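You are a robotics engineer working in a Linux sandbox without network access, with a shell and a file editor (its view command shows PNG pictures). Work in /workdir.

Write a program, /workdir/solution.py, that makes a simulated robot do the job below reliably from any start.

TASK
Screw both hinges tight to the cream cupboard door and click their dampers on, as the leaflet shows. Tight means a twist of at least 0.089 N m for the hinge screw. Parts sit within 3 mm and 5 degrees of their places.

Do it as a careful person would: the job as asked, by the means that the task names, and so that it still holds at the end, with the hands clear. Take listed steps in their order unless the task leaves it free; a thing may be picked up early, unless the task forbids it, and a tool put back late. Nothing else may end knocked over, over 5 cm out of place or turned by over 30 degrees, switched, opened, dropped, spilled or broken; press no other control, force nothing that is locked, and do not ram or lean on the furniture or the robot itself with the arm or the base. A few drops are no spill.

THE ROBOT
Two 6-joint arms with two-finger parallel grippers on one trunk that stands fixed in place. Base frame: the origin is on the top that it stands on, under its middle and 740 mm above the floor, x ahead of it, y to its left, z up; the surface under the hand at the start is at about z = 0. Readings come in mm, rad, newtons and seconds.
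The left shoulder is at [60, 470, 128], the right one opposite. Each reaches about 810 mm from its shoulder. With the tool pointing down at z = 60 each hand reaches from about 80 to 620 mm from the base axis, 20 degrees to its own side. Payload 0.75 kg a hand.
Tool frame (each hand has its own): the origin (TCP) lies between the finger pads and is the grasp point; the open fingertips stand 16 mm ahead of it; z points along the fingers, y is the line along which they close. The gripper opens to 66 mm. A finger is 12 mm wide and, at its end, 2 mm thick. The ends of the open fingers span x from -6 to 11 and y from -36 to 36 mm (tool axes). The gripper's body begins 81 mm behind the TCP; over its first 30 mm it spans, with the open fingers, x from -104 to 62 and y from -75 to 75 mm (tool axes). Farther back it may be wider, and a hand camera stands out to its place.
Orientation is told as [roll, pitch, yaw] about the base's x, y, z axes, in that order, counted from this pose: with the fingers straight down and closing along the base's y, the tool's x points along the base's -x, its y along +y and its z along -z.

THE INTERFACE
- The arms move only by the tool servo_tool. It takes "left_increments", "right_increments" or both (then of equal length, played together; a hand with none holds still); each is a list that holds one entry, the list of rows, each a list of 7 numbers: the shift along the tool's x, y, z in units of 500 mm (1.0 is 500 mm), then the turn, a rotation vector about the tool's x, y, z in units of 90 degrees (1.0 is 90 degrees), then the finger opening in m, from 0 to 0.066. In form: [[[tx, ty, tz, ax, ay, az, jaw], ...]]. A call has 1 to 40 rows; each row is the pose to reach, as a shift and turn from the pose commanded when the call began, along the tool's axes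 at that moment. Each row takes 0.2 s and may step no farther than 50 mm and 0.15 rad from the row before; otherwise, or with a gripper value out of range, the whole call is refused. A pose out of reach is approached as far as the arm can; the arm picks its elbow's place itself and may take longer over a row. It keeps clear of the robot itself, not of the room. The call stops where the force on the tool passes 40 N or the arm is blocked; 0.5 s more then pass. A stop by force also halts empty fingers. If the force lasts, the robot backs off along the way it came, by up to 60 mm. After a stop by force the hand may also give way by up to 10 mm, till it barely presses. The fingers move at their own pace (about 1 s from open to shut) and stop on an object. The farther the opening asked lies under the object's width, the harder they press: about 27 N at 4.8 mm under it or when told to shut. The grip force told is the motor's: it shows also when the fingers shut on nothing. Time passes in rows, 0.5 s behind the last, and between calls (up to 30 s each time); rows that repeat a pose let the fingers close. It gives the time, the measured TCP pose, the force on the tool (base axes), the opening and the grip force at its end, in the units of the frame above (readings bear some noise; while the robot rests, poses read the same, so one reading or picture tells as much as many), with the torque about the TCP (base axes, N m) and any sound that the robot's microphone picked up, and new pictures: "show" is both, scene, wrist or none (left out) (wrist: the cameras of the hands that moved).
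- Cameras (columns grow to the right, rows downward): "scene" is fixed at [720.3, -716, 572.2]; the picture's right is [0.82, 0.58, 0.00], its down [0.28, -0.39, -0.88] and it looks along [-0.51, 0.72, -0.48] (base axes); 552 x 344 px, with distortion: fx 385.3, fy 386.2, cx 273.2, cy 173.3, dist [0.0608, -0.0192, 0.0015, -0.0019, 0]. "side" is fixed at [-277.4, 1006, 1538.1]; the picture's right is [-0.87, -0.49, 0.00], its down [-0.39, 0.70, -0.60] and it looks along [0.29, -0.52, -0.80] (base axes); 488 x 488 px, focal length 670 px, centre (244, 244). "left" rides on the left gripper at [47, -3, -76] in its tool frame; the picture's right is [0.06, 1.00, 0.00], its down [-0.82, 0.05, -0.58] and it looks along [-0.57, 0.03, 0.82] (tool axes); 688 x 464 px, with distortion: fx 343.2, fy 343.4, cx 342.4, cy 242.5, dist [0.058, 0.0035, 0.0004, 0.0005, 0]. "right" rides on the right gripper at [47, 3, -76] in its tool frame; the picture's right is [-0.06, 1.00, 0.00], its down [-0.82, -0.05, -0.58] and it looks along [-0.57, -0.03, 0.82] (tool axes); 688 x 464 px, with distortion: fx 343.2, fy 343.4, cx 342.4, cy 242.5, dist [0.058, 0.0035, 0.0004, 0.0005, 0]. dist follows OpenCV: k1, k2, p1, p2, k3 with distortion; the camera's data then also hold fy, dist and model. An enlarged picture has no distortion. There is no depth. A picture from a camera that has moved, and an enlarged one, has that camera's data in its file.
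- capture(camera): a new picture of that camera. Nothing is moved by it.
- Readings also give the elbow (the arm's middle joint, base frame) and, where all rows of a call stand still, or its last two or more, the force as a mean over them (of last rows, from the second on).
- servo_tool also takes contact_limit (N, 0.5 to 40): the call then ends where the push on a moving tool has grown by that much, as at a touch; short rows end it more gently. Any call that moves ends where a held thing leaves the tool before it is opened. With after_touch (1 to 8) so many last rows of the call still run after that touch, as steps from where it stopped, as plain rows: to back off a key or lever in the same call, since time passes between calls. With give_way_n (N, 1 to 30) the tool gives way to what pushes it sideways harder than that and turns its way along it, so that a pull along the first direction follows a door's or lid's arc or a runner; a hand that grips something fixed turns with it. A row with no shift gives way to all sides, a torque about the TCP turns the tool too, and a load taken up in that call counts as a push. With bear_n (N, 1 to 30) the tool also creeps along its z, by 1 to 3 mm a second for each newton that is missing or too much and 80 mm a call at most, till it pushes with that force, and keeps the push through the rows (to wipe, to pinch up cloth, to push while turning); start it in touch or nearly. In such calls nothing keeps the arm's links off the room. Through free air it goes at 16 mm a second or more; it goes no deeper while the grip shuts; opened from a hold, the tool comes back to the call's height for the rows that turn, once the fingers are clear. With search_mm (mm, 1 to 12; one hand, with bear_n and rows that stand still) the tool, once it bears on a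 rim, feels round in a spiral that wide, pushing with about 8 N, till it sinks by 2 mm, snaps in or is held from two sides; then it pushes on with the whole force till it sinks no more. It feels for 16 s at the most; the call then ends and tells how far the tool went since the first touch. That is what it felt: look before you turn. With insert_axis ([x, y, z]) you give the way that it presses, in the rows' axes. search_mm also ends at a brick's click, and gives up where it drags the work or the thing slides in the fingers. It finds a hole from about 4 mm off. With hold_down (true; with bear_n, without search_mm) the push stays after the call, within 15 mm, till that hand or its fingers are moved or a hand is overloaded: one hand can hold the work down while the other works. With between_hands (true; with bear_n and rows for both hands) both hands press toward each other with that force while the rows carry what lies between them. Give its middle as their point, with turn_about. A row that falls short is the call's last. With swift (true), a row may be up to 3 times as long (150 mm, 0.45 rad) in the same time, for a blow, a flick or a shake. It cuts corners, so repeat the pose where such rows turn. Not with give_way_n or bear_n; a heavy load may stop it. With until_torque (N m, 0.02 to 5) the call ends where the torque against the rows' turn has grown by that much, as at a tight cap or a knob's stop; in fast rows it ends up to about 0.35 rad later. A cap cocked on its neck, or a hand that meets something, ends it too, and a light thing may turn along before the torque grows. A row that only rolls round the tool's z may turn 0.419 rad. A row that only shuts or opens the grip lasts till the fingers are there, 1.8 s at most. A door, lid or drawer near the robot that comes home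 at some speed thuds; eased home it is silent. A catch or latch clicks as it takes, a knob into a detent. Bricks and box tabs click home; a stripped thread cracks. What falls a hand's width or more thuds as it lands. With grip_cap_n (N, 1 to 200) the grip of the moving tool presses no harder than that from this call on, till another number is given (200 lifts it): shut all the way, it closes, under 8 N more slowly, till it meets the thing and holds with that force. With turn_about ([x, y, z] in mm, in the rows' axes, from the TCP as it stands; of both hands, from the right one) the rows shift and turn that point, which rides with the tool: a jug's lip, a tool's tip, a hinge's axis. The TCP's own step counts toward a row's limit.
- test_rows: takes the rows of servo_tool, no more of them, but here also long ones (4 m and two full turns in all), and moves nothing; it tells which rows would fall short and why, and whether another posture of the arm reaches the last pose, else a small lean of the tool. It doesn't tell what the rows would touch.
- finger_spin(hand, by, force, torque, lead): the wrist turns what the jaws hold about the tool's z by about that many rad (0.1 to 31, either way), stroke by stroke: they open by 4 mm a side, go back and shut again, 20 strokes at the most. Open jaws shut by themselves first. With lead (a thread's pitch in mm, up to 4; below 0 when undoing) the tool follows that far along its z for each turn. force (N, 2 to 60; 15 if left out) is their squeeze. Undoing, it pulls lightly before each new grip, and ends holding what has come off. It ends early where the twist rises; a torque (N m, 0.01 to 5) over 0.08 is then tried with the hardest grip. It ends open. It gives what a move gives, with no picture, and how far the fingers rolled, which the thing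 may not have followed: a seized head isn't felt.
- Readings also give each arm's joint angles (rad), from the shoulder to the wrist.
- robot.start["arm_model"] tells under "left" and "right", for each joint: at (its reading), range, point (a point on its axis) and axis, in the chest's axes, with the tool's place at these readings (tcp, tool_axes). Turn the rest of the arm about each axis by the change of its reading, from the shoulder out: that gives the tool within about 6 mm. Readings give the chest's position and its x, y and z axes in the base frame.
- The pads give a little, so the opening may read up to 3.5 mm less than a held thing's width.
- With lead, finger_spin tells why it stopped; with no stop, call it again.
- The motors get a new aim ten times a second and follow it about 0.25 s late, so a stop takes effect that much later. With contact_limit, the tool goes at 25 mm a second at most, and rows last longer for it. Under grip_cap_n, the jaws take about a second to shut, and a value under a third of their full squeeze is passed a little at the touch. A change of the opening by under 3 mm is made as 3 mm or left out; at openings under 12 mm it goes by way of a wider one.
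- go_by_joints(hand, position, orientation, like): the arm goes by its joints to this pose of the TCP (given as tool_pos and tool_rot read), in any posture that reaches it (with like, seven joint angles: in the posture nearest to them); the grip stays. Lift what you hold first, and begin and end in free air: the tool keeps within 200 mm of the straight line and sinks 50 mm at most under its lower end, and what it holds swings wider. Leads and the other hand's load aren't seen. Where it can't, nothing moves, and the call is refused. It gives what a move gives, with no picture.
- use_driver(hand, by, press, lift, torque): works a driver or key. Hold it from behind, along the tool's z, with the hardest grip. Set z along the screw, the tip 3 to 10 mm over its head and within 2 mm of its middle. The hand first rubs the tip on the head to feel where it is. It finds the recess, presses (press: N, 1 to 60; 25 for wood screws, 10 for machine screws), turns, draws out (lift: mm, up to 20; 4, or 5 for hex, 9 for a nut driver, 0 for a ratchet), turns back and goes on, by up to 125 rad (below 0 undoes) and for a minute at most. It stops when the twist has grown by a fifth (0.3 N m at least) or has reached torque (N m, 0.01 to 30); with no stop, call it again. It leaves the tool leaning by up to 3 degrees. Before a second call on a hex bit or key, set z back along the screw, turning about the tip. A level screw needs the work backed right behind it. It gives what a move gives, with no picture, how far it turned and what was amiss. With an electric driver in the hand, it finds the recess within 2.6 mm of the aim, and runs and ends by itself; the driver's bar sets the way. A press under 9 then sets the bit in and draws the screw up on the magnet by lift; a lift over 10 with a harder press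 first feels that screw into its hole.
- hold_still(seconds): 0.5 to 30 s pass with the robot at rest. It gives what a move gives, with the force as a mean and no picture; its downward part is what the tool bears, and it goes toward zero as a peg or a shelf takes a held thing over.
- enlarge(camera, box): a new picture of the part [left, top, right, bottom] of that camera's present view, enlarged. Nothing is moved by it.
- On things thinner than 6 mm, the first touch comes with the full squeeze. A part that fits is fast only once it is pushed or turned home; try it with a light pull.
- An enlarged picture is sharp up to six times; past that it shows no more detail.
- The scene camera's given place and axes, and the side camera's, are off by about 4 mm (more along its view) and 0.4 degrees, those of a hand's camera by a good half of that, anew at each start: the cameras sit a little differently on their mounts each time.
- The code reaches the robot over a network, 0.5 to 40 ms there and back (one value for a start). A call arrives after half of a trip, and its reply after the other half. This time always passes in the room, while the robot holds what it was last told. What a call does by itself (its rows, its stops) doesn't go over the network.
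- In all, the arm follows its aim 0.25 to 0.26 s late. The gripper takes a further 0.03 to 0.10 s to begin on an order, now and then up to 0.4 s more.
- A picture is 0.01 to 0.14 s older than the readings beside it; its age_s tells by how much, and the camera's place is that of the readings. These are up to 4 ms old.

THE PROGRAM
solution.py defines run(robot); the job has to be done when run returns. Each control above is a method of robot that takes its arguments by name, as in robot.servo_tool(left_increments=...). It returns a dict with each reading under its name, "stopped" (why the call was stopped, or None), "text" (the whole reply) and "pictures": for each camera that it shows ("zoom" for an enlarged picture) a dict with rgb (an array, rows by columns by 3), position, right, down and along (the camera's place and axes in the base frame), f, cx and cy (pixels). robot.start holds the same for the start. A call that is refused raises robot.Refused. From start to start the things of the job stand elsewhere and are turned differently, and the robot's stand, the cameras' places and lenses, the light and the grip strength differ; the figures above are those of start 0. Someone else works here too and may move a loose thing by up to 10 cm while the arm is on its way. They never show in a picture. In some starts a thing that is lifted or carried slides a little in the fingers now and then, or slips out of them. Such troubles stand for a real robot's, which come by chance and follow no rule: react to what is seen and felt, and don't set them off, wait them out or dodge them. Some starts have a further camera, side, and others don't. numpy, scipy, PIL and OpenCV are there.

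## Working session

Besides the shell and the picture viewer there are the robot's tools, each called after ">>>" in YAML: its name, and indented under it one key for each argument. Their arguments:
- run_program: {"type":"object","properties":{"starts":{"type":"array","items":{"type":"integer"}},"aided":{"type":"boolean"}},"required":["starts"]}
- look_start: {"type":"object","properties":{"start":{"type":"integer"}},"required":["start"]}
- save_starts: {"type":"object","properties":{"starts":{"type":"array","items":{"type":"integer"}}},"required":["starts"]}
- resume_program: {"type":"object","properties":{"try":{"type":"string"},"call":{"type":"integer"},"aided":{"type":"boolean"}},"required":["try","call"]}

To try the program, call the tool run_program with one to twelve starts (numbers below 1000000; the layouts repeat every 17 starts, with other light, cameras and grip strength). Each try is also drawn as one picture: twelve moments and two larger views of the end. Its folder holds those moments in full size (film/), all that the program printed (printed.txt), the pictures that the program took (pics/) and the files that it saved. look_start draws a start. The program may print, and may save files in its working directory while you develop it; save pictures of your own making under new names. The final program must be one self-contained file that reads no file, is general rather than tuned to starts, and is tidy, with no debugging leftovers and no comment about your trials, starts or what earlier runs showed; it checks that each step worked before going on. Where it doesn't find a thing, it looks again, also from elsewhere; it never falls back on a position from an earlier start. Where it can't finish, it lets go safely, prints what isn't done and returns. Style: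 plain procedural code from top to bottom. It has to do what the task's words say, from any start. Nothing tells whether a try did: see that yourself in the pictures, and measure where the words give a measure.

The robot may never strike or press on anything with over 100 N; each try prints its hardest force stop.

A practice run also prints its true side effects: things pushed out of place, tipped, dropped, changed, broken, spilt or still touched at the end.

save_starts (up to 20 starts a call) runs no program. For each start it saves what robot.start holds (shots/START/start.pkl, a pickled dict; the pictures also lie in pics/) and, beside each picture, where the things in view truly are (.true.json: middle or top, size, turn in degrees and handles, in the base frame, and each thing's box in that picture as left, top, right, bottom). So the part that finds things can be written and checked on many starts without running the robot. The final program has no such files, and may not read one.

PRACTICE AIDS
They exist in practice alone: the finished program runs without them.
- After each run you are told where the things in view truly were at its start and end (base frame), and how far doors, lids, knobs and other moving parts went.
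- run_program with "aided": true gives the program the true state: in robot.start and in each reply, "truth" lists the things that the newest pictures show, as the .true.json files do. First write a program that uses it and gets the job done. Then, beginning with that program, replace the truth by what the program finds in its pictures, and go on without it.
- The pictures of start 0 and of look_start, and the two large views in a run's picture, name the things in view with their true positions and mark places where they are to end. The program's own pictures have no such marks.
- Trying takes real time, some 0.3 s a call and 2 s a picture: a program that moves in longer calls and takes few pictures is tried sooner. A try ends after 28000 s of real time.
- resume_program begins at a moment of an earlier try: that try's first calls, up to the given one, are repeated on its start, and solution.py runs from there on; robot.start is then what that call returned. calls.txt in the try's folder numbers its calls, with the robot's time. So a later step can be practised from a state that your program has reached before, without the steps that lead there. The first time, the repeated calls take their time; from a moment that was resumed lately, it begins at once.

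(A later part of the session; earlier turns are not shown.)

```bash
cd /workdir && wc -l src/*.py && cat src/e_room.py
```

```text
   178 src/a_geometry.py
   179 src/b_motion.py
   250 src/c_door.py
   295 src/d_parts.py
   190 src/e_room.py
   234 src/f_survey.py
   152 src/g_find.py
   371 src/h_handle.py
   211 src/i_driver.py
    64 src/z_run.py
  2124 total
# ---------------------------------------------------------------- a height map of the bench, and routes over it

CELL = 3.0
CORNER = np.array([-450.0, -720.0, 0.0])
CELLS = grid(np.arange(270), np.arange(480), [0]).reshape(270, 480, 3) * CELL + CORNER
FLOOR = np.where(np.all(abs(CELLS[..., :2]) < DOOR_HALF, -1), DOOR_TOP, 0.0)
LOW = 32.0          # no loose part or batten is higher
TALL = 275.0        # nothing on the bench is higher
PARKED = {1: np.array([0, -0.49, 1.68, 0, 1.65, 0]), -1: np.array([0, -0.7, 2.3, 0, -0.45, 0])}


def cell_of(points):
    index = np.round((np.asarray(points)[..., :2] - CORNER[:2]) / CELL).astype(int)
    return np.clip(index[..., 0], 0, FLOOR.shape[0] - 1), np.clip(index[..., 1], 0, FLOOR.shape[1] - 1)


def disc(centre, radius):
    return norm(CELLS[..., :2] - np.asarray(centre)[:2], axis=-1) < radius


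def widened(heights, margin):
    size = 2 * int(round(margin / CELL)) + 1
    return cv2.dilate(heights.astype(np.float32), cv2.getStructuringElement(cv2.MORPH_ELLIPSE, (size, size)))


def footprint(points, margin):
    mask = np.zeros(FLOOR.shape, np.uint8)
    cv2.fillConvexPoly(mask, cv2.convexHull(np.column_stack(cell_of(points)[::-1]).astype(np.int32)), 1)
    return widened(mask, margin) > 0


def update_heights(job):
    job['heights'] = np.maximum(job['tall'], FLOOR + LOW * job['occupied'])
    job['padded'] = widened(job['heights'], 15)
    job['roomy'] = np.maximum(job['padded'], LOW) + 8
    job['snug'] = np.maximum(job['heights'], LOW) + 3


def shell(x0, x1, y0, y1, z0, z1, spacing=16):
    """Points on the faces of a box."""
    points = grid(*[np.linspace(a, b, int((b - a) / spacing) + 2) for a, b in ((x0, x1), (y0, y1), (z0, z1))])
    return points[np.any((points == [x0, y0, z0]) | (points == [x1, y1, z1]), axis=1)]


HAND_POINTS = np.vstack([shell(-25, 25, -75, 75, -97, -72), shell(41, 62, -12, 12, -93, -70),
                         shell(-118, -40, -23, 23, -136, -92), shell(-36, 36, -36, 36, -235, -100, 30)])
HAND_BALLS = np.array([[0, 32, -64, 67], [0, -32, -64, 67], [5, 31, -10, 44], [5, -31, -10, 44]])     # centre and radius
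TIGHT = np.array([18, 0, 0])        # the slack that a hand may take up to reach a thing


def body_points(arm, q):
    """Points on the hand, on what it holds and, last, on the forearm, when the motors read q."""
    corners = np.hstack([finger_points(arm['jaw'] or arm['width'], sign).reshape(4, 4, 3) for sign in (-1, 1)])
    fingers = [a + (b - a) * t for a, b in zip(corners, corners[1:]) for t in np.arange(5) / 5]
    load = [] if arm['load'] is None else [apply(arm['held'], arm['load']['hull'])]
    elbow, wrist, tool, _ = chain(arm['side'], q + arm['offset'])
    forearm = np.linspace(wrist, elbow, 8)[:, None] + 36 * grid([-1, 1], [-1, 1], [-1])
    return apply(arm['base'], np.vstack([apply(tool, np.vstack([HAND_POINTS] + fingers + load)), forearm.reshape(-1, 3)]))


def shoulder_of(arm):
    return apply(arm['base'], SHOULDER[arm['side']])


def elbow_room(arm, q, points, others):
    """By how much the hand keeps off its arm's foot and upper arm, and these points of the arm off some others."""
    elbow, _, tool, _ = chain(arm['side'], q)
    foot = SHOULDER[arm['side']] * [1, 1, 0]
    balls = apply(tool, HAND_BALLS[:, :3]) - foot
    off_foot = np.hypot(np.maximum(norm(balls[:, :2], axis=1) - 80, 0), np.maximum(balls[:, 2] - 75, 0)) - HAND_BALLS[:, 3]
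    upper_arm = apply(arm['base'], np.linspace(SHOULDER[arm['side']], elbow, 9))
    return np.array([off_foot.min() - 14, cdist(points[:-32:2], upper_arm).min() - 62, cdist(points[::3], others).min() - 45])


def is_clear(arm, q, heights, others, slack=0):
    """Whether the arm keeps over these heights, and has its elbow room but for some slack."""
    points = body_points(arm, q)
    return np.all(points[:, 2] >= heights[cell_of(points)]) and np.all(elbow_room(arm, q, points, others) + slack > 0)


def other_points(arm):
    return body_points(arm['other'], arm['other']['q'])[::2]


def lifted(arm, q, height, back=0):
    """The joints with the hand raised and drawn back: along a straight line if it can be, else by the shoulder alone."""
    tool = tool_at(arm, q)
    straight = joints_for(arm, shifted(tool, UP * height - level(q[0]) * back))
    if within_range(straight) and abs(straight - q).max() < 1.2:
        return straight
    return q - np.array([0, height / max(norm((tool[:3, 3] - shoulder_of(arm))[:2]), 250), 0, 0, 0, 0])


def route(job, arm, goal, heights):
    """The stops of a low way over these heights to the goal's joint readings, or None."""
    others = other_points(arm)

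    def open_leg(start, end, ground=heights, slack=0):
        count = int(abs(end - start).max() / 0.04) + 1
        steps = sorted(np.arange(count + 1) / count, key=lambda t: abs(t - 0.5))
        return all(is_clear(arm, start + (end - start) * t, ground, others, slack) for t in steps)

    def ways_up(q):
        """The poses in the clear to which the hand can rise without coming much nearer to anything."""
        slack = np.maximum(-elbow_room(arm, q, body_points(arm, q), others), 0) + [3, 5, 12]
        ground = job['tall'] - 3 if is_clear(arm, q, job['tall'] - 3, others, slack) else FLOOR - 99
        ups = []
        for back in (0, -50, 60, 140):
            if len(ups) < 3:
                ups += [up for up in (lifted(arm, q, height, back) for height in (0, 15, 30, 55, 90, 140, 200, 280))
                        if within_range(up, 0.0) and open_leg(up, up) and open_leg(q, up, ground, slack)]
        return ups

    if not is_clear(arm, goal, FLOOR - 9, others, TIGHT):
        return None
    pairs = sorted(itertools.product(enumerate(ways_up(arm['q'])), enumerate(ways_up(goal))), key=lambda pair: pair[0][0] + pair[1][0])
    drawn_back = [np.r_[q[0], PARKED[arm['bent']][1:]] for q in (arm['q'], (arm['q'] + goal) / 2, goal)]
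    for via in ([], drawn_back[1:2], drawn_back[::2]):
        for (_, up), (_, over) in pairs:
            stops = [up] + via + [over]
            if all(open_leg(a, b) for a, b in zip(stops, stops[1:])):
                stops = [arm['q']] + stops + [goal]
                return [b for a, b in zip(stops, stops[1:]) if abs(b - a).max() > 1e-4]
    return None


def travel(robot, job, arm, goal):
    """Takes the arm to these joint readings; the other one makes way. False if there is no way or it was stopped."""
    if not arm['synced']:
        synchronise(robot, arm)
    stops, other = route(job, arm, goal, job['roomy']), arm['other']
    if stops is None and other['load'] is None:
        way_out = route(job, other, PARKED[other['bent']], job['roomy'])
        if way_out and swing(robot, other, way_out):
            stops = route(job, arm, goal, job['roomy'])
    if stops is None:
        stops = route(job, arm, goal, job['snug'])
    return stops is not None and (not stops or swing(robot, arm, stops))


def park(robot, job, arm):
    return abs(arm['q'] - PARKED[arm['bent']]).max() < 0.1 or travel(robot, job, arm, PARKED[arm['bent']])


def effort(arm, q):
    return abs(q - arm['q']) @ [2, 2, 1.5, 1, 1, 0.6]


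def leaned(yaw, toward, angle):
    """A tool rotation with the fingers swung from straight down toward a heading."""
    return turn(np.cross(-UP, level(toward)) * angle) @ attitude(yaw)


def aimed(arm, target, rotation, distance, slant):
    """The tool pose that puts the camera this far from a target, on a line of sight that slants from the fingers."""
    sight = np.array([-np.sin(slant), 0, np.cos(slant)])
    return pose(target - rotation @ (sight * distance + arm['mount'][:3, 3]), rotation)


def viewpoints(job, arm, tools):
    """The joint readings of those tool poses that the arm can take with room to spare."""
    others = other_points(arm)
    for tool in tools:
        q = joints_for(arm, tool)
        if within_range(q, 0.1) and is_clear(arm, q, job['roomy'], others):
            yield q


def in_sight(job, eye, target):
    """Whether no tall thing and no fitted part comes between an eye and a target."""
    line = np.linspace(eye, target + direction(eye - target) * 8, 80)
    return np.all(line[:, 2] > job['tall'][cell_of(line)])


def watch_posts(job, arm, target, distances, tilts, headings=np.arange(36) * np.pi / 18):
    """Joint readings from which the camera sees a target, each with its line of sight.

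    The line takes one of the headings; its length and its tilt from the vertical lie within the given ranges.
    """
    random, others, posts = job['random'], other_points(arm), []
    for _ in range(2500):
        rotation = leaned(random.uniform(-np.pi, np.pi), random.choice(headings), random.uniform(*tilts))
        sight, distance, slant = rotation[:, 2], random.uniform(*distances), random.uniform(0.25, 0.8)
        q = joints_for(arm, aimed(arm, target, rotation @ about_y(slant), distance, slant))
        if (within_range(q, 0.1) and in_sight(job, target - sight * distance, target) and is_clear(arm, q, job['roomy'], others)
                and cdist(target - np.outer(np.arange(50, distance, 8), sight), others).min() > 22):
            posts.append((q, sight))
        if len(posts) > 40:
            break
    return posts
```

```bash
cd /workdir && cat src/h_handle.py
```

```text
# ---------------------------------------------------------------- choosing grips

APPROACH = 40.0         # the height over a grip from which a hand looks at it


def crowding(job, arm, tool, jaw):
    """How awkward this pose is for the hand, by its joints and the things about; infinite if it can't be taken."""
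    q, raised = joints_for(arm, tool), joints_for(arm, shifted(tool, UP * APPROACH))
    if not (within_range(q, 0.09) and within_range(raised, 0.06)) or abs(q - raised).max() > 0.6:
        return np.inf
    hand = dict(arm, jaw=jaw, load=None)
    points = body_points(hand, q)
    finger_ends = norm(points - tool[:3, 3], axis=1) < jaw / 2 + 25
    depths = job['heights'][cell_of(points)] - points[:, 2]
    room = elbow_room(hand, q, points, shoulder_of(arm['other'])[None])
    if (depths[~finger_ends].max() > -3 or np.any(room + TIGHT < 0)
            or np.any(points[:, 2] < np.maximum(job['tall'], FLOOR)[cell_of(points)] - 3)):
        return np.inf
    near_misses = np.clip(job['padded'][cell_of(points)] + 6 - points[:, 2], 0, 10)[~finger_ends]
    limits = np.r_[q - LOWEST, HIGHEST - q, abs(q[4]) - 0.2]
    return (0.01 * np.maximum(depths[finger_ends], 0).sum() + 0.02 * near_misses.sum() + 20 * np.maximum(0.3 - limits, 0).sum()
            + 0.4 * max(4 - room[0], 0) + 0.3 * abs(q[3]) + sum(6 * np.exp(-(norm(q - failure) / 0.25) ** 2) for failure in arm['failures']))


def best_place(job, arm, kind, grip, slot):
    """The cost and pose of the easiest way in which the arm can set a part into a slot with this grip."""
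    ways = [(np.inf, None)]
    for place in (slot @ pose(rotation=about_z(angle)) for angle in kind['turns']):
        eye = apply(place @ grip, arm['mount'][:3, 3]) + UP * kind['lead_in']
        if kind is not SCREW or eye[2] > slot[2, 3] + 18 and in_sight(job, eye, apply(slot, SCREW_HOLE)):
            toward_other = direction((eye - place[:3, 3])[:2]) @ direction((shoulder_of(arm['other']) - place[:3, 3])[:2])
            unsure = 10 * max(toward_other - 0.7, 0) + 8 * max(0.9 - joints_for(arm, place @ grip)[4], 0) if kind is SCREW else 0
            ways.append((crowding(job, arm, place @ grip, kind['opening']) + unsure, place))
    return min(ways, key=lambda way: way[0])


def list_ways(job, kind, slots):
    """For each arm and grip that can fill one of the slots, the earlier the better: cost, arm, grip and slot."""
    ways = []
    for arm, (rank, grip) in itertools.product(job['arms'].values(), enumerate(kind['grips'])):
        costs = [best_place(job, arm, kind, grip, slot)[0] + 0.7 * rank + 10 * order for order, slot in enumerate(slots)]
        if min(costs) < np.inf:
            ways.append((min(costs), arm, grip, int(np.argmin(costs))))
    return ways


def direct_way(job, kind, frame, ways):
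    """The cheapest of the ways for a part that lies at this pose."""
    ways = [(cost + crowding(job, arm, frame @ grip, kind['opening']), arm, grip, slot) for cost, arm, grip, slot in ways]
    return min([(np.inf, None, None, None)] + ways, key=lambda way: way[0])


def relay_way(job, kind, frame, takers, ways):
    """Cost, arm, grip and a free spot where one of the takers can lay the part down so that it can be fitted from there."""
    free = job['bench'] & (widened(job['occupied'] | ~job['bench'], 18 + kind['size'] / 10) == 0)
    cells, best = CELLS[free], (np.inf, None, None, None)
    nearness = np.exp(-norm(cells - middle_of(kind, frame), axis=1) / (3 * kind['size'] + 60))
    found = 0
    for place in job['random'].choice(cells, 1500, p=nearness / nearness.sum()) if len(cells) and takers else []:
        spot = resting(place, job['random'].uniform(-np.pi, np.pi), kind['rests'][0])
        if not free[cell_of(apply(spot, kind['hull']))].all():
            continue
        cost = (direct_way(job, kind, spot, ways)[0] if ways is not None else 0) + norm((spot - frame)[:3, 3]) / 100 + FLOOR[cell_of(place)] / 4
        for first_cost, arm, grip in takers if cost < np.inf else []:
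            total = cost + first_cost + crowding(job, arm, spot @ grip, kind['opening'])
            best = min(best, (total, arm, grip, spot), key=lambda way: way[0])
        found += cost < np.inf and best[0] < np.inf
        if found > 40:
            break
    return best


def skewed(frame, grip, angle):
    """A grip on a lying part, turned about the vertical. The fingers turn the part into line as they shut."""
    return inverse(frame) @ swivelled(pose(), apply(frame @ grip, [0, 0, 13]), about_z(angle)) @ frame @ grip


def choose_way(job, kind, frame, ways):
    """The arm and grip for a loose part, and the slot that it goes to; no slot if it has to be laid down first."""
    cost, arm, grip, index = direct_way(job, kind, frame, ways)
    if cost < min([way[0] for way in ways] + [np.inf]) + 6:
        return arm, grip, index
    holds = [(0.3 * rank + 8 * abs(skew), skewed(frame, hold, skew + reverse))
             for rank, hold in enumerate(kind['grips']) for skew in (0, 0.55, -0.55) for reverse in (0, np.pi)]
    takers = [(crowding(job, taker, frame @ hold, kind['opening']) + cost, taker, hold) for taker in job['arms'].values() for cost, hold in holds]
    relay = relay_way(job, kind, frame, sorted((taker for taker in takers if taker[0] < np.inf), key=lambda taker: taker[0])[:8], ways)
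    return (arm, grip, index) if cost <= relay[0] + 1 else (relay[1], relay[2], None)


# ---------------------------------------------------------------- picking up and laying down


def holding(arm):
    return arm['load'] is not None and abs(arm['width'] - arm['load']['width']) < 1.5 + 0.08 * arm['load']['width']


def load_now(arm):
    return tool_now(arm) @ arm['held']


def find_load(picture, arm, model):
    """Measures in a picture of the hand's own camera how the load sits in the fingers. False if it doesn't show."""
    kind, frame = arm['load'], load_now(arm)
    if kind is SCREW and picture is not None:
        picture = roughened(picture, frame[:3, 3])
    found = match(picture, model, [frame @ slip for slip in kind['slips']], 6, 0.5 * kind['grain'], kind['slack'], tool_now(arm)[:3, :3])
    if found is not None:
        arm['held'] = inverse(tool_now(arm)) @ (aligned(found[:3, 3], found[:3, 2], frame) if kind is SCREW else found)
    return found is not None


def check_grip(robot, arm):
    kind = arm['load']
    return holding(arm) and find_load(zoom(robot, arm, middle_of(kind, load_now(arm)), 0.55 * kind['size'] + 4), arm, kind['model'])


def let_go(robot, arm, height=APPROACH):
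    """Opens the fingers without a jerk and takes the hand up and away."""
    opening, arm['load'], arm['weight'] = arm['load']['opening'], None, 0.0
    relax(robot, arm)
    set_jaw(robot, arm, opening)
    rise(robot, arm, height, 8)
    set_jaw(robot, arm, 66)


def approach(robot, job, arm, kind, frame, grip):
    """Takes the open hand over a part that was seen at this pose. Gives its pose as seen from there, or None."""
    arm['jaw'] = 66.0
    set_calibration(arm, arm['fit'])
    if not travel(robot, job, arm, joints_for(arm, shifted(frame @ grip, UP * APPROACH))):
        return None
    middle = middle_of(kind, frame)
    frames = [swivelled(pose(), middle, about_z(step * 6 * kind['grain'] / kind['size'])) @ frame for step in range(-4, 5)]
    return find_lying(zoom(robot, arm, middle, 0.55 * kind['size'] + 12), kind, frames, 12, 0.7 * kind['grain'])


def pick(robot, job, arm, kind, frame, grip):
    """Takes up the part under the hand. False if the grip fails."""
    arm['jaw'], above = kind['opening'], 6 + kind['lead_in'] / 2
    plunge = hover(robot, arm, shifted(frame @ grip, UP * above), [0, 0, 12], 0.4 + kind['accuracy'], above + kind['touch'])
    arm['load'], arm['held'], arm['heard'] = kind, inverse(grip), ''
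    if plunge and play(robot, arm, plunge):
        set_jaw(robot, arm, 0)
    if not holding(arm):
        let_go(robot, arm)
        return False
    mark(job, kind, frame, False)
    rise(robot, arm, 28, 6)
    check_grip(robot, arm)
    return True


def carry(robot, job, arm, place):
    """Takes the load to a pose and measures its grip there."""
    return holding(arm) and travel(robot, job, arm, joints_for(arm, place @ inverse(arm['held']))) and check_grip(robot, arm)


def lay_down(robot, job, arm, ways):
    """Lays the load on a free spot from which it can be fitted. Gives its pose there, or None if it was lost."""
    kind, spot = arm['load'], None
    for _ in range(4):
        if holding(arm):
            spot = relay_way(job, kind, load_now(arm), [(0, arm, inverse(arm['held']))], ways)[3]
        if spot is not None and holding(arm):
            carry(robot, job, arm, shifted(spot, UP * 25))
            if norm(gap(spot, load_now(arm))[:2]) < 20 + 0.2 * kind['size']:
                break
        spot = None
    if holding(arm):
        if spot is None or not within_range(joints_for(arm, spot @ inverse(arm['held'])), 0.0):
            points = body_points(arm, arm['q'])
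            spot = shifted(load_now(arm), -UP * (points[:, 2] - np.maximum(FLOOR, job['tall'])[cell_of(points)]).min())
        slide(robot, arm, shifted(spot @ inverse(arm['held']), -UP * 2.5), 6)
    placed = holding(arm)
    let_go(robot, arm, APPROACH if placed else 5)
    if placed:
        mark(job, kind, spot, True)
    return spot if placed else None


# ---------------------------------------------------------------- fitting parts

FINGERTIPS = np.array([2.0, 0.0, 16.0])
SCREW_HOLE = np.array([0, 0, -9.8])         # the hole in the flange, from under the head of a screw that stands in it


def line_up(robot, arm, place, depth):
    """Holds the load's nose right over where it is at this place. Gives the aims that take it that much deeper, or None."""
    kind = arm['load']
    goal = shifted(place, UP * kind['lead_in']) @ inverse(arm['held'])
    return hover(robot, arm, goal, apply(arm['held'], kind['nose']), kind['accuracy'], kind['lead_in'] + depth)


def nose_miss(arm, place):
    return apply(load_now(arm), arm['load']['nose']) - apply(place, arm['load']['nose'])


def press_till_snap(robot, arm, point, forces):
    """Pushes a point of the tool down harder and harder till something is heard to snap in."""
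    aim = arm['aim']
    for force in forces:
        if 'snap' in arm['heard'] or not play(robot, arm, [aim + strain(arm, arm['q'], -UP * f, point) for f in (force - 2, force, force)]):
            break
    return 'snap' in arm['heard']


def bring_over(robot, job, arm, slot):
    """Carries the load to a little over a slot. Gives the pose that it is to take there, or None."""
    cost, place = best_place(job, arm, arm['load'], inverse(arm['held']), slot)
    return place if cost < np.inf and carry(robot, job, arm, shifted(place, UP * (16 + arm['load']['lead_in']))) else None


def set_in(robot, job, arm, slot, forces):
    """Lowers the load into a slot, a little off the middle if it stays out. The fingers stay shut."""
    kind = arm['load']
    for offset in probes(1.3):
        for _ in range(3):
            if crowding(job, arm, slot @ inverse(arm['held']), kind['opening']) == np.inf:
                return False
            plunge, before = line_up(robot, arm, shifted(slot, offset), 3.5), nose_miss(arm, slot)
            if not plunge or not check_grip(robot, arm):
                return False
            if norm(nose_miss(arm, slot) - before) < 2 * kind['accuracy']:
                break
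        play(robot, arm, plunge)
        if press_till_snap(robot, arm, apply(arm['held'], kind['nose']), forces) or holding(arm) and nose_miss(arm, slot)[2] < 2.8:
            return True
        rise(robot, arm, kind['lead_in'], 5)
        if not check_grip(robot, arm):
            return False
    return False


def seen_near(robot, arm, kind, slot):
    """The pose of a part at or near its slot, as the hand over it sees it, or None."""
    picture = zoom(robot, arm, middle_of(kind, slot), 0.55 * kind['size'] + 10)
    return match(picture, kind['model'], [slot], 6, 0.6 * kind['grain'], [2, 2, 2, 0.06, 0.06, 0.06])


def is_in(frame, slot):
    return frame is not None and norm(gap(slot, frame)[:3]) < 3 and norm(gap(slot, frame)[3:]) < 0.07


def fit_hinge(robot, job, arm, slot):
    """Sets the held hinge into its bore and lets go. True if it then lies flat in it."""
    if bring_over(robot, job, arm, slot) is None or not set_in(robot, job, arm, slot, []):
        return False
    let_go(robot, arm)
    return is_in(seen_near(robot, arm, HINGE, slot), slot)


def post_watcher(robot, job, watcher, target, first_eye):
    """Takes a hand to where its camera sees a target from low down, across the line of sight of a first eye."""
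    first = heading(target - first_eye)
    set_calibration(watcher, watcher['fit'])
    posts = watch_posts(job, watcher, target, (160, 280), (0.7, 1.2), first + np.outer([-1, 1], np.arange(0.7, 2.5, 0.1)).ravel())
    posts.sort(key=lambda post: 0.02 * effort(watcher, post[0]) + 0.5 * abs(post[1][2]) - abs(np.sin(heading(post[1]) - first)))
    return any(travel(robot, job, watcher, q) for q, _ in posts[:4])


def sight_screw(robot, arm, hole):
    """Measures the held screw against its hole in the pictures of both hands. Gives the hand that fails to show them, or None."""
    watcher = arm['other']
    own, side = (zoom(robot, viewer, hole[:3, 3] + UP * 9, 19) for viewer in (arm, watcher))
    if not register(own, arm, screw_hole_model, hole, 4, 0.3) or not find_load(own, arm, screw_model):
        return arm
    if not register(side, watcher, screw_hole_model, hole, 4, 0.3):
        return watcher
    frame, side = load_now(arm), without_fingers(roughened(side, hole[:3, 3]), arm)
    frames = [swivelled(frame, [0, 0, -8], about_y(pitch)) for pitch in np.arange(-6, 7) * 0.08]
    again = match(side, shank_model, frames, 6, 0.3, [1, 1, 1, 0.05, 0.05, 0.05])
    if again is None:
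        return watcher
    arm['held'] = inverse(tool_now(arm)) @ placed_by_two_views(side, again, own, frame, -SCREW_LENGTH)
    return None


def push_screw_in(robot, job, arm, place):
    """Lines the held screw up with its hole and pushes it in. False if the hand has to go about it in another way."""
    hole, blind, misses = pose(apply(place, SCREW_HOLE)), arm['other'], 0
    for attempt in range(10):
        if misses > 2 or not holding(arm) or crowding(job, arm, place @ inverse(arm['held']), SCREW['opening']) == np.inf:
            break
        if blind is arm['other'] and not post_watcher(robot, job, blind, hole[:3, 3], camera_now(arm)[:3, 3]):
            break
        plunge = line_up(robot, arm, place, 3)
        if not plunge:
            break
        blind = sight_screw(robot, arm, hole)
        misses += blind is not None
        if blind is None and norm(nose_miss(arm, place)[:2]) < 0.45 + 0.05 * attempt and load_now(arm)[2, 2] > np.cos(0.1):
            play(robot, arm, plunge[:-1])
            if holding(arm) and find_load(zoom(robot, arm, place[:3, 3], 15), arm, started_model):
                miss = gap(load_now(arm), place)
                if miss[2] < 1.5 and norm(miss[:2]) < 2:
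                    return play(robot, arm, plunge[-1:])
            rise(robot, arm, SCREW['lead_in'] + 3, 5)
            check_grip(robot, arm)
    rise(robot, arm, 12, 5)
    return False


def start_screw(robot, job, arm, slot):
    """Stands the held screw in its hole while the other hand watches, and lets go. True if it stays standing."""
    for _ in range(3):
        place = bring_over(robot, job, arm, slot) if park(robot, job, arm['other']) else None
        if place is None:
            break
        if push_screw_in(robot, job, arm, place):
            let_go(robot, arm)
            picture = zoom(robot, arm['other'], slot[:3, 3], 15)
            frame = match(picture and roughened(picture, slot[:3, 3]), started_model, [slot], 3, 0.3, [1, 1, 1, 0.1, 0.1, 0.1])
            return frame is not None and frame[2, 2] > np.cos(0.2)
        arm['failures'].append(joints_for(arm, place @ inverse(arm['held'])))
    return False


def click_damper_on(robot, job, arm, slot):
    """Presses the held damper onto its hinge, with the fingertips if the grip can't push hard enough. True if it snaps in."""
    arm['heard'] = ''
    if bring_over(robot, job, arm, slot) is None or not set_in(robot, job, arm, slot, (6, 10, 14, 18)):
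        return False
    grip = slot @ inverse(arm['held'])
    let_go(robot, arm)
    if 'snap' not in arm['heard'] and is_in(seen_near(robot, arm, DAMPER, slot), slot):
        set_jaw(robot, arm, 10)
        on_top = pose(apply(slot, UP * DAMPER_TOP), grip[:3, :3]) @ pose(-FINGERTIPS)
        plunge = hover(robot, arm, shifted(on_top, UP * 8), FINGERTIPS, 1.0, 9)
        if plunge and play(robot, arm, plunge):
            press_till_snap(robot, arm, FINGERTIPS, (8, 14, 20, 25, 30))
        rise(robot, arm, APPROACH, 8)
        set_jaw(robot, arm, 66)
    return 'snap' in arm['heard'] and is_in(seen_near(robot, arm, DAMPER, slot), slot)


def find_again(robot, job, kind, place):
    """The pose of a part that was last known to be near this place. Without it, the map is renewed round the place."""
    frame = inspect(robot, job, kind, place, 16 + 0.4 * kind['size'])
    if frame is None:
        survey_again(robot, job, disc(place, 130 + kind['size'] / 2))
    return frame


def install(robot, job, kind, slots, fit):
    """Fills the slots with loose parts of a kind. Gives the slots that stay empty."""
    slots, frame = list(slots), None
    job['tried'][:] = False
    for _ in range(7 * len(slots) + 6):
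        frame = find_part(robot, job, kind) if slots and frame is None else frame
        if frame is None:
            break
        ways = list_ways(job, kind, slots)
        arm, grip, index = choose_way(job, kind, frame, ways)
        if arm is None:
            frame = None
            continue
        park(robot, job, arm['other'])
        seen = approach(robot, job, arm, kind, frame, grip)
        if seen is not None and crowding(job, arm, seen @ grip, kind['opening']) == np.inf:
            frame = seen
        elif seen is None or not pick(robot, job, arm, kind, seen, grip):
            arm['failures'].append(joints_for(arm, frame @ grip))
            frame = find_again(robot, job, kind, middle_of(kind, frame))
        elif index is not None and fit(robot, job, arm, slots[index]):
            mark_fitted(job, kind, slots.pop(index))
            frame = None
        else:
            frame = lay_down(robot, job, arm, ways) if arm['load'] else None
            if frame is None:
                frame = find_again(robot, job, kind, middle_of(kind, load_now(arm)))
    return slots
```

```bash
cd /workdir && cat src/a_geometry.py src/b_motion.py
```

```text
"""Fits two cup hinges to the cupboard door, screws them tight and clicks their dampers on.

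Lengths are in mm and angles in rad. Poses are 4 x 4 matrices in the work frame: its origin
lies on the table under the middle of the door, x points away from the robot and z up.
"""
import itertools

import cv2
import numpy as np
from scipy import ndimage
from scipy.optimize import least_squares
from scipy.spatial.distance import cdist
from scipy.spatial.transform import Rotation

# ---------------------------------------------------------------- geometry

UP = np.array([0.0, 0.0, 1.0])
DOWN = np.diag([-1.0, 1.0, -1.0])
inverse = np.linalg.inv
norm = np.linalg.norm


def turn(vector):
    return cv2.Rodrigues(np.array(vector, float))[0]


def turn_vector(rotation):
    return Rotation.from_matrix(rotation).as_rotvec()


def about_y(angle):
    c, s = np.cos(angle), np.sin(angle)
    return np.array([[c, 0, s], [0, 1, 0], [-s, 0, c]])


def about_z(angle):
    c, s = np.cos(angle), np.sin(angle)
    return np.array([[c, -s, 0], [s, c, 0], [0, 0, 1]])


def pose(position=(0, 0, 0), rotation=np.eye(3)):
    matrix = np.eye(4)
    matrix[:3, :3] = rotation
    matrix[:3, 3] = position
    return matrix


def apply(frame, points):
    return np.asarray(points, float) @ frame[:3, :3].T + frame[:3, 3]


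def shifted(frame, shift):
    return pose(frame[:3, 3] + shift, frame[:3, :3])


def nudged(frame, change):
    """The frame moved by a shift and turned by a rotation vector about its own origin."""
    return pose(frame[:3, 3] + change[:3], turn(change[3:]) @ frame[:3, :3])


def gap(goal, frame):
    """The change that nudges the frame onto the goal."""
    return np.r_[goal[:3, 3] - frame[:3, 3], turn_vector(goal[:3, :3] @ frame[:3, :3].T)]


def direction(vector):
    return vector / norm(vector)


def aligned(origin, axis, like):
    """The pose at an origin whose z runs along an axis, and whose y is nearest to that of another pose."""
    z = direction(axis)
    x = direction(np.cross(like[:3, 1], z))
    return pose(origin, np.column_stack([x, np.cross(z, x), z]))


def swivelled(frame, pivot, rotation):
    """The frame turned about one of its points and its own axes."""
    return frame @ pose(pivot, rotation) @ pose(-np.array(pivot))


def wrap(angle):
    return (angle + np.pi) % (2 * np.pi) - np.pi


def heading(vector):
    return np.arctan2(vector[1], vector[0])


def level(angle):
    return np.array([np.cos(angle), np.sin(angle), 0.0])


def attitude(yaw, pitch=0.0, roll=0.0):
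    """A tool rotation. At a positive pitch the fingers point back, toward the hand camera's side."""
    return about_z(yaw) @ about_y(pitch) @ turn([roll, 0, 0]) @ DOWN


def grid(xs, ys, zs):
    return np.stack(np.meshgrid(xs, ys, zs, indexing='ij'), -1).reshape(-1, 3).astype(float)


# ---------------------------------------------------------------- the arms' kinematics

SHOULDER = {'left': np.array([60.0, 470.0, 128.0]), 'right': np.array([60.0, -470.0, 128.0])}
UPPER_ARM = np.array([59.5, 0.0, 300.0])
FOREARM = 300.0
HAND = 199.8
LOWEST = np.array([-3.05, -1.81, 0.42, -3.05, -1.83, -3.05])
HIGHEST = np.array([3.05, 1.22, 3.1, 3.05, 2.19, 3.05])
MOUNT = {'left': pose([47, -2.8, -75.7], turn([-0.48984, -0.4622, 1.4595])),
         'right': pose([47, 2.8, -75.7], turn([-0.46875, -0.4986, 1.5743]))}


def chain(side, q):
    """Elbow, wrist, tool pose and joint axes in the base frame, as the motors read them."""
    waist = about_z(q[0])
    forearm = waist @ about_y(q[1] + q[2])
    rolled = forearm @ about_z(q[3])
    hand = rolled @ about_y(q[4]) @ about_z(q[5])
    elbow = SHOULDER[side] + waist @ about_y(q[1]) @ UPPER_ARM
    wrist = elbow + FOREARM * forearm[:, 2]
    axes = np.array([UP, waist[:, 1], waist[:, 1], forearm[:, 2], rolled[:, 1], hand[:, 2]])
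    return elbow, wrist, pose(wrist + HAND * hand[:, 2], hand), axes


def forward(side, q):
    return chain(side, q)[2]


def backward(side, tool, bent=1):
    """The elbow-up joint angles for a tool pose, with the wrist bent down (1) or up (-1).

    Beyond reach the arm comes out straight.
    """
    reach = tool[:3, 3] - HAND * tool[:3, 2] - SHOULDER[side]
    upper, span = norm(UPPER_ARM), norm(reach)
    kink = np.arctan2(UPPER_ARM[0], UPPER_ARM[2])
    bend = np.arccos(np.clip((span ** 2 - upper ** 2 - FOREARM ** 2) / (2 * upper * FOREARM), -1, 1))
    lift = np.arctan2(norm(reach[:2]), reach[2]) - np.arctan2(FOREARM * np.sin(bend), upper + FOREARM * np.cos(bend))
    rest = (about_z(heading(reach)) @ about_y(lift + bend)).T @ tool[:3, :3]
    return np.array([heading(reach), lift - kink, bend + kink, heading(bent * rest[:, 2]),
                     bent * np.arccos(np.clip(rest[2, 2], -1, 1)), np.arctan2(bent * rest[2, 1], -bent * rest[2, 0])])


def loads(side, q):
    """The torque of the arm's own weight on each joint, roughly, in N m."""
    elbow, wrist, tool, axes = chain(side, q)
    masses = np.array([1.0, 0.9, 0.8])
    centres = np.array([(SHOULDER[side] + elbow) / 2, (elbow + wrist) / 2, apply(tool, [-10, 0, 80 - HAND])])
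    pivots = np.array([SHOULDER[side], SHOULDER[side], elbow, wrist, wrist, wrist])
    carried = np.array([[1, 1, 1], [1, 1, 1], [0, 1, 1], [0, 0, 1], [0, 0, 1], [0, 0, 1]]) * masses
    levers = carried @ centres - carried.sum(1)[:, None] * pivots
    return 9.81e-3 * (axes[:, 1] * levers[:, 0] - axes[:, 0] * levers[:, 1])


def tool_at(arm, q):
    """Where the tool truly is when the motors read q."""
    return arm['base'] @ forward(arm['side'], q + arm['offset'])


def joints_for(arm, tool):
    """What the motors read when the tool truly is at this pose."""
    return backward(arm['side'], inverse(arm['base']) @ tool, arm['bent']) - arm['offset']


def within_range(q, margin=0.05):
    return bool(np.all(q > LOWEST + margin) and np.all(q < HIGHEST - margin) and abs(q[4]) > 0.2 + margin)


def tool_now(arm):
    return tool_at(arm, arm['q'])


def camera_now(arm):
    return tool_now(arm) @ arm['mount']


# ---------------------------------------------------------------- moving an arm

SAG = np.array([0, -1.2, -9.5, 0, 0, 0]) * 1e-3
SAG_PER_LOAD = np.array([0, -2.6, 0, -17, -8, 0]) * 1e-3
FRICTION = np.array([4.5, 4.1, 7.0, 1.5, 1.0, 4.0]) * 1e-3
FRICTION_PER_LOAD = np.array([0, 1.13, 0, 0, 0, 0]) * 1e-3
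COMPLIANCE = np.array([13.2, 3.0, 4.0, 13.6, 6.5, 80.0]) * 1e-3      # rad for each N m
STEP = np.array([1.6, 1.6, 2.5, 0.4, 0.4, 2.5]) * 1e-3      # the least that a joint can be moved by
DRIFT_LIMIT = np.array([8, 8, 6, 0.05, 0.05, 0.05])


def new_arms(reply):
    arms = {side: dict(side=side, base=np.eye(4), offset=np.zeros(6), mount=MOUNT[side], fit=np.zeros(18), views=[], creams=[],
                       drag=np.zeros((2, 6)), jaw=66.0, load=None, weight=0.0, heard='', failures=[]) for side in SHOULDER}
    arms['left']['other'], arms['right']['other'] = arms['right'], arms['left']
    take_readings(arms['left'], reply)
    for arm in arms.values():
        lose_aim(arm)
    return arms


def take_readings(mover, reply):
    """Notes what both arms read, as the one that rests sags a little too."""
    mover['heard'] += str(reply.get('heard', ''))
    for arm in (mover, mover['other']):
        side = arm['side']
        rotation = Rotation.from_euler('xyz', reply[side + '_tool_rot']).as_matrix() @ DOWN
        arm['bent'] = 1 if reply[side + '_joint angles'][5] >= 0 else -1
        arm['q'] = backward(side, pose(reply[side + '_tool_pos'], rotation), arm['bent'])
        arm['width'] = float(reply[side + '_grip_width'])
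        arm['reply'] = reply


def lag(arm, q, way):
    """How far the aim has to lead each joint that moves this way (-1, 0 or 1) against sag and friction."""
    weight = loads(arm['side'], q)
    learned = (arm['drag'][0] * (1 - way) + arm['drag'][1] * (1 + way)) / 2
    return (SAG + SAG_PER_LOAD * weight + (FRICTION + FRICTION_PER_LOAD * abs(weight)) * way + learned
            + strain(arm, q, UP * arm['weight']))


def strain(arm, q, force, point=(0, 0, 0)):
    """How far the aim has to lead the joints for a point of the tool to push with this force."""
    elbow, wrist, tool, axes = chain(arm['side'], q)
    levers = apply(tool, point) - np.array([SHOULDER[arm['side']]] * 2 + [elbow] + [wrist] * 3)
    return COMPLIANCE * (axes * np.cross(levers / 1000, force)).sum(1)


def synchronise(robot, arm):
    """Gives the motors a known aim again after a call that changed it. For free air only."""
    aim = arm['q'] + lag(arm, arm['q'], np.zeros(6))
    tool = forward(arm['side'], aim)
    angles = Rotation.from_matrix(tool[:3, :3] @ DOWN).as_euler('xyz')
    try:
        reply = robot.go_by_joints(hand=arm['side'], position=tool[:3, 3].tolist(), orientation=angles.tolist(),
                                   like=list(arm['reply'][arm['side'] + '_joint angles']))
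    except robot.Refused:
        return
    take_readings(arm, reply)
    arm['aim'], arm['synced'] = aim, not reply['stopped']


def lose_aim(arm):
    arm['aim'], arm['synced'] = arm['q'] + lag(arm, arm['q'], np.zeros(6)), False


def play(robot, arm, aims):
    """Sends the motors through these aims, one a row. False if the arm was stopped on its way."""
    side, steps, last = arm['side'], [], arm['aim']
    for aim in aims:
        change = gap(forward(side, aim), forward(side, last))
        count = int(max(norm(change[:3]) / 42, norm(change[3:]) / 0.13, abs(aim - last).max() / 0.13)) + 1
        steps += [last + (aim - last) * (i + 1) / count for i in range(count)]
        last = aim
    while steps:
        origin, rows = inverse(forward(side, arm['aim'])), []
        while steps and len(rows) < 40 and (not rows or norm(rows[-1][3:6]) < 1.6):
            arm['aim'] = steps.pop(0)
            row = origin @ forward(side, arm['aim'])
            rows.append(np.r_[row[:3, 3] / 500, turn_vector(row[:3, :3]) / (np.pi / 2), arm['jaw'] / 1000].tolist())
        reply = robot.servo_tool(**{side + '_increments': [rows]})
        take_readings(arm, reply)
        if reply['stopped'] or any('out of reach' in key for key in reply):
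            lose_aim(arm)
            if norm(arm['other']['aim'] - arm['other']['q'] - lag(arm['other'], arm['other']['q'], np.zeros(6))) > 0.04:
                lose_aim(arm['other'])
            return False
    return True


def leads(arm, start, path):
    """The aims that take the joints from start through a list of readings, ahead by their lag."""
    aims, way, last = [], np.zeros(6), start
    for i, q in enumerate(path):
        ahead = path[min(i + 1, len(path) - 1)] - last
        moving = abs(ahead) > STEP
        way, last = np.where(moving, np.sign(ahead), way), np.where(moving, q, last)
        aims.append(q + lag(arm, q, way))
    return aims


def eased(count):
    """Fractions of a way that starts briskly and ends gently."""
    t = np.arange(1, count + 1) / count
    return 1 - (1 - t) ** 2 * (1 + t)


def swing(robot, arm, stops):
    """Turns the joints evenly through a list of readings, and learns their lag at its end anew."""
    path, last = [], arm['q']
    for q in stops:
        change = q - last
        length = norm(gap(forward(arm['side'], q), forward(arm['side'], last))[:3])
        path += [last + change * t for t in eased(int(max(abs(change).max() / 0.1, length / 32)) + 2)]
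        last = q
    if not play(robot, arm, leads(arm, arm['q'], path)):
        return False
    miss = np.clip(last - arm['q'], -0.008, 0.008) * (abs(change) > 0.04)
    arm['drag'] += miss * np.array([np.where(change < 0, 0.4, 0.15), np.where(change > 0, 0.4, 0.15)])
    return True


def slide(robot, arm, goal, speed=12.0):
    """Moves the tool along a straight line, by about speed mm a row."""
    here = tool_now(arm)
    change = gap(goal, here)
    count = int(max(norm(change[:3]), norm(change[3:]) * 200) / speed) + 2
    path = [joints_for(arm, nudged(here, change * t)) for t in eased(count)]
    return all(within_range(q, 0.0) for q in path) and play(robot, arm, leads(arm, arm['q'], path))


def rise(robot, arm, height, speed=12.0):
    return slide(robot, arm, shifted(tool_now(arm), UP * height), speed)


def stroke(arm, end, depth):
    """The aims that rise, swing a little aside and come straight down to a pose, and those that go on by a depth."""
    aside, height = np.cross(UP, level(arm['q'][0])), tool_now(arm)[2, 3] - end[2, 3]
    way = [(up, off) for up, off in ((3, 0), (10, 0), (16, 3)) if up > height]
    way += [(20, 7), (20, 3.5), (18, 0), (13.5, 0), (9, 0), (4.5, 0), (0, 0)]
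    beyond = [(-down, 0) for down in np.linspace(0, depth, int(depth / 2.5) + 2)[1:]]
    path = [joints_for(arm, shifted(end, UP * up + aside * off)) for up, off in way + beyond]
    aims = leads(arm, arm['q'], path) if all(within_range(q, 0.0) for q in path) else []
    return aims[:len(way)], aims[len(way):]


def hover(robot, arm, goal, point, tolerance, depth):
    """Comes down on the goal again and again till a point of the tool is right over its place.

    The joints stick and slip on short ways, but end alike after like strokes.
    Gives the aims that go on down by the depth, or None if the arm can't get there.
    """
    correction, hub = np.zeros(6), pose(point)
    for attempt, gain in enumerate((0.8, 0.6, 0.4, 0.3, 0.3, 0.3, 0.3, 0.3)):
        approach, plunge = stroke(arm, nudged(goal @ hub, correction) @ inverse(hub), depth)
        if not approach or not play(robot, arm, approach):
            return None
        miss = gap(goal @ hub, tool_now(arm) @ hub)
        if norm(miss[:2]) < tolerance * (1 + 0.15 * attempt) and abs(miss[2]) < tolerance + 1:
            break
        correction = np.clip(correction + miss * gain, -DRIFT_LIMIT, DRIFT_LIMIT)
    return plunge


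def relax(robot, arm):
    """Stops pressing, and stays in place."""
    return play(robot, arm, [arm['q'] + lag(arm, arm['q'], np.zeros(6))] * 2)


def set_jaw(robot, arm, width):
    """Opens or shuts the fingers and waits till they rest."""
    arm['jaw'] = float(width)
    for _ in range(4):
        before = arm['width']
        play(robot, arm, [arm['aim']] * 3)
        if abs(arm['width'] - width) < 1.0 or abs(arm['width'] - before) < 0.4:
            break
```

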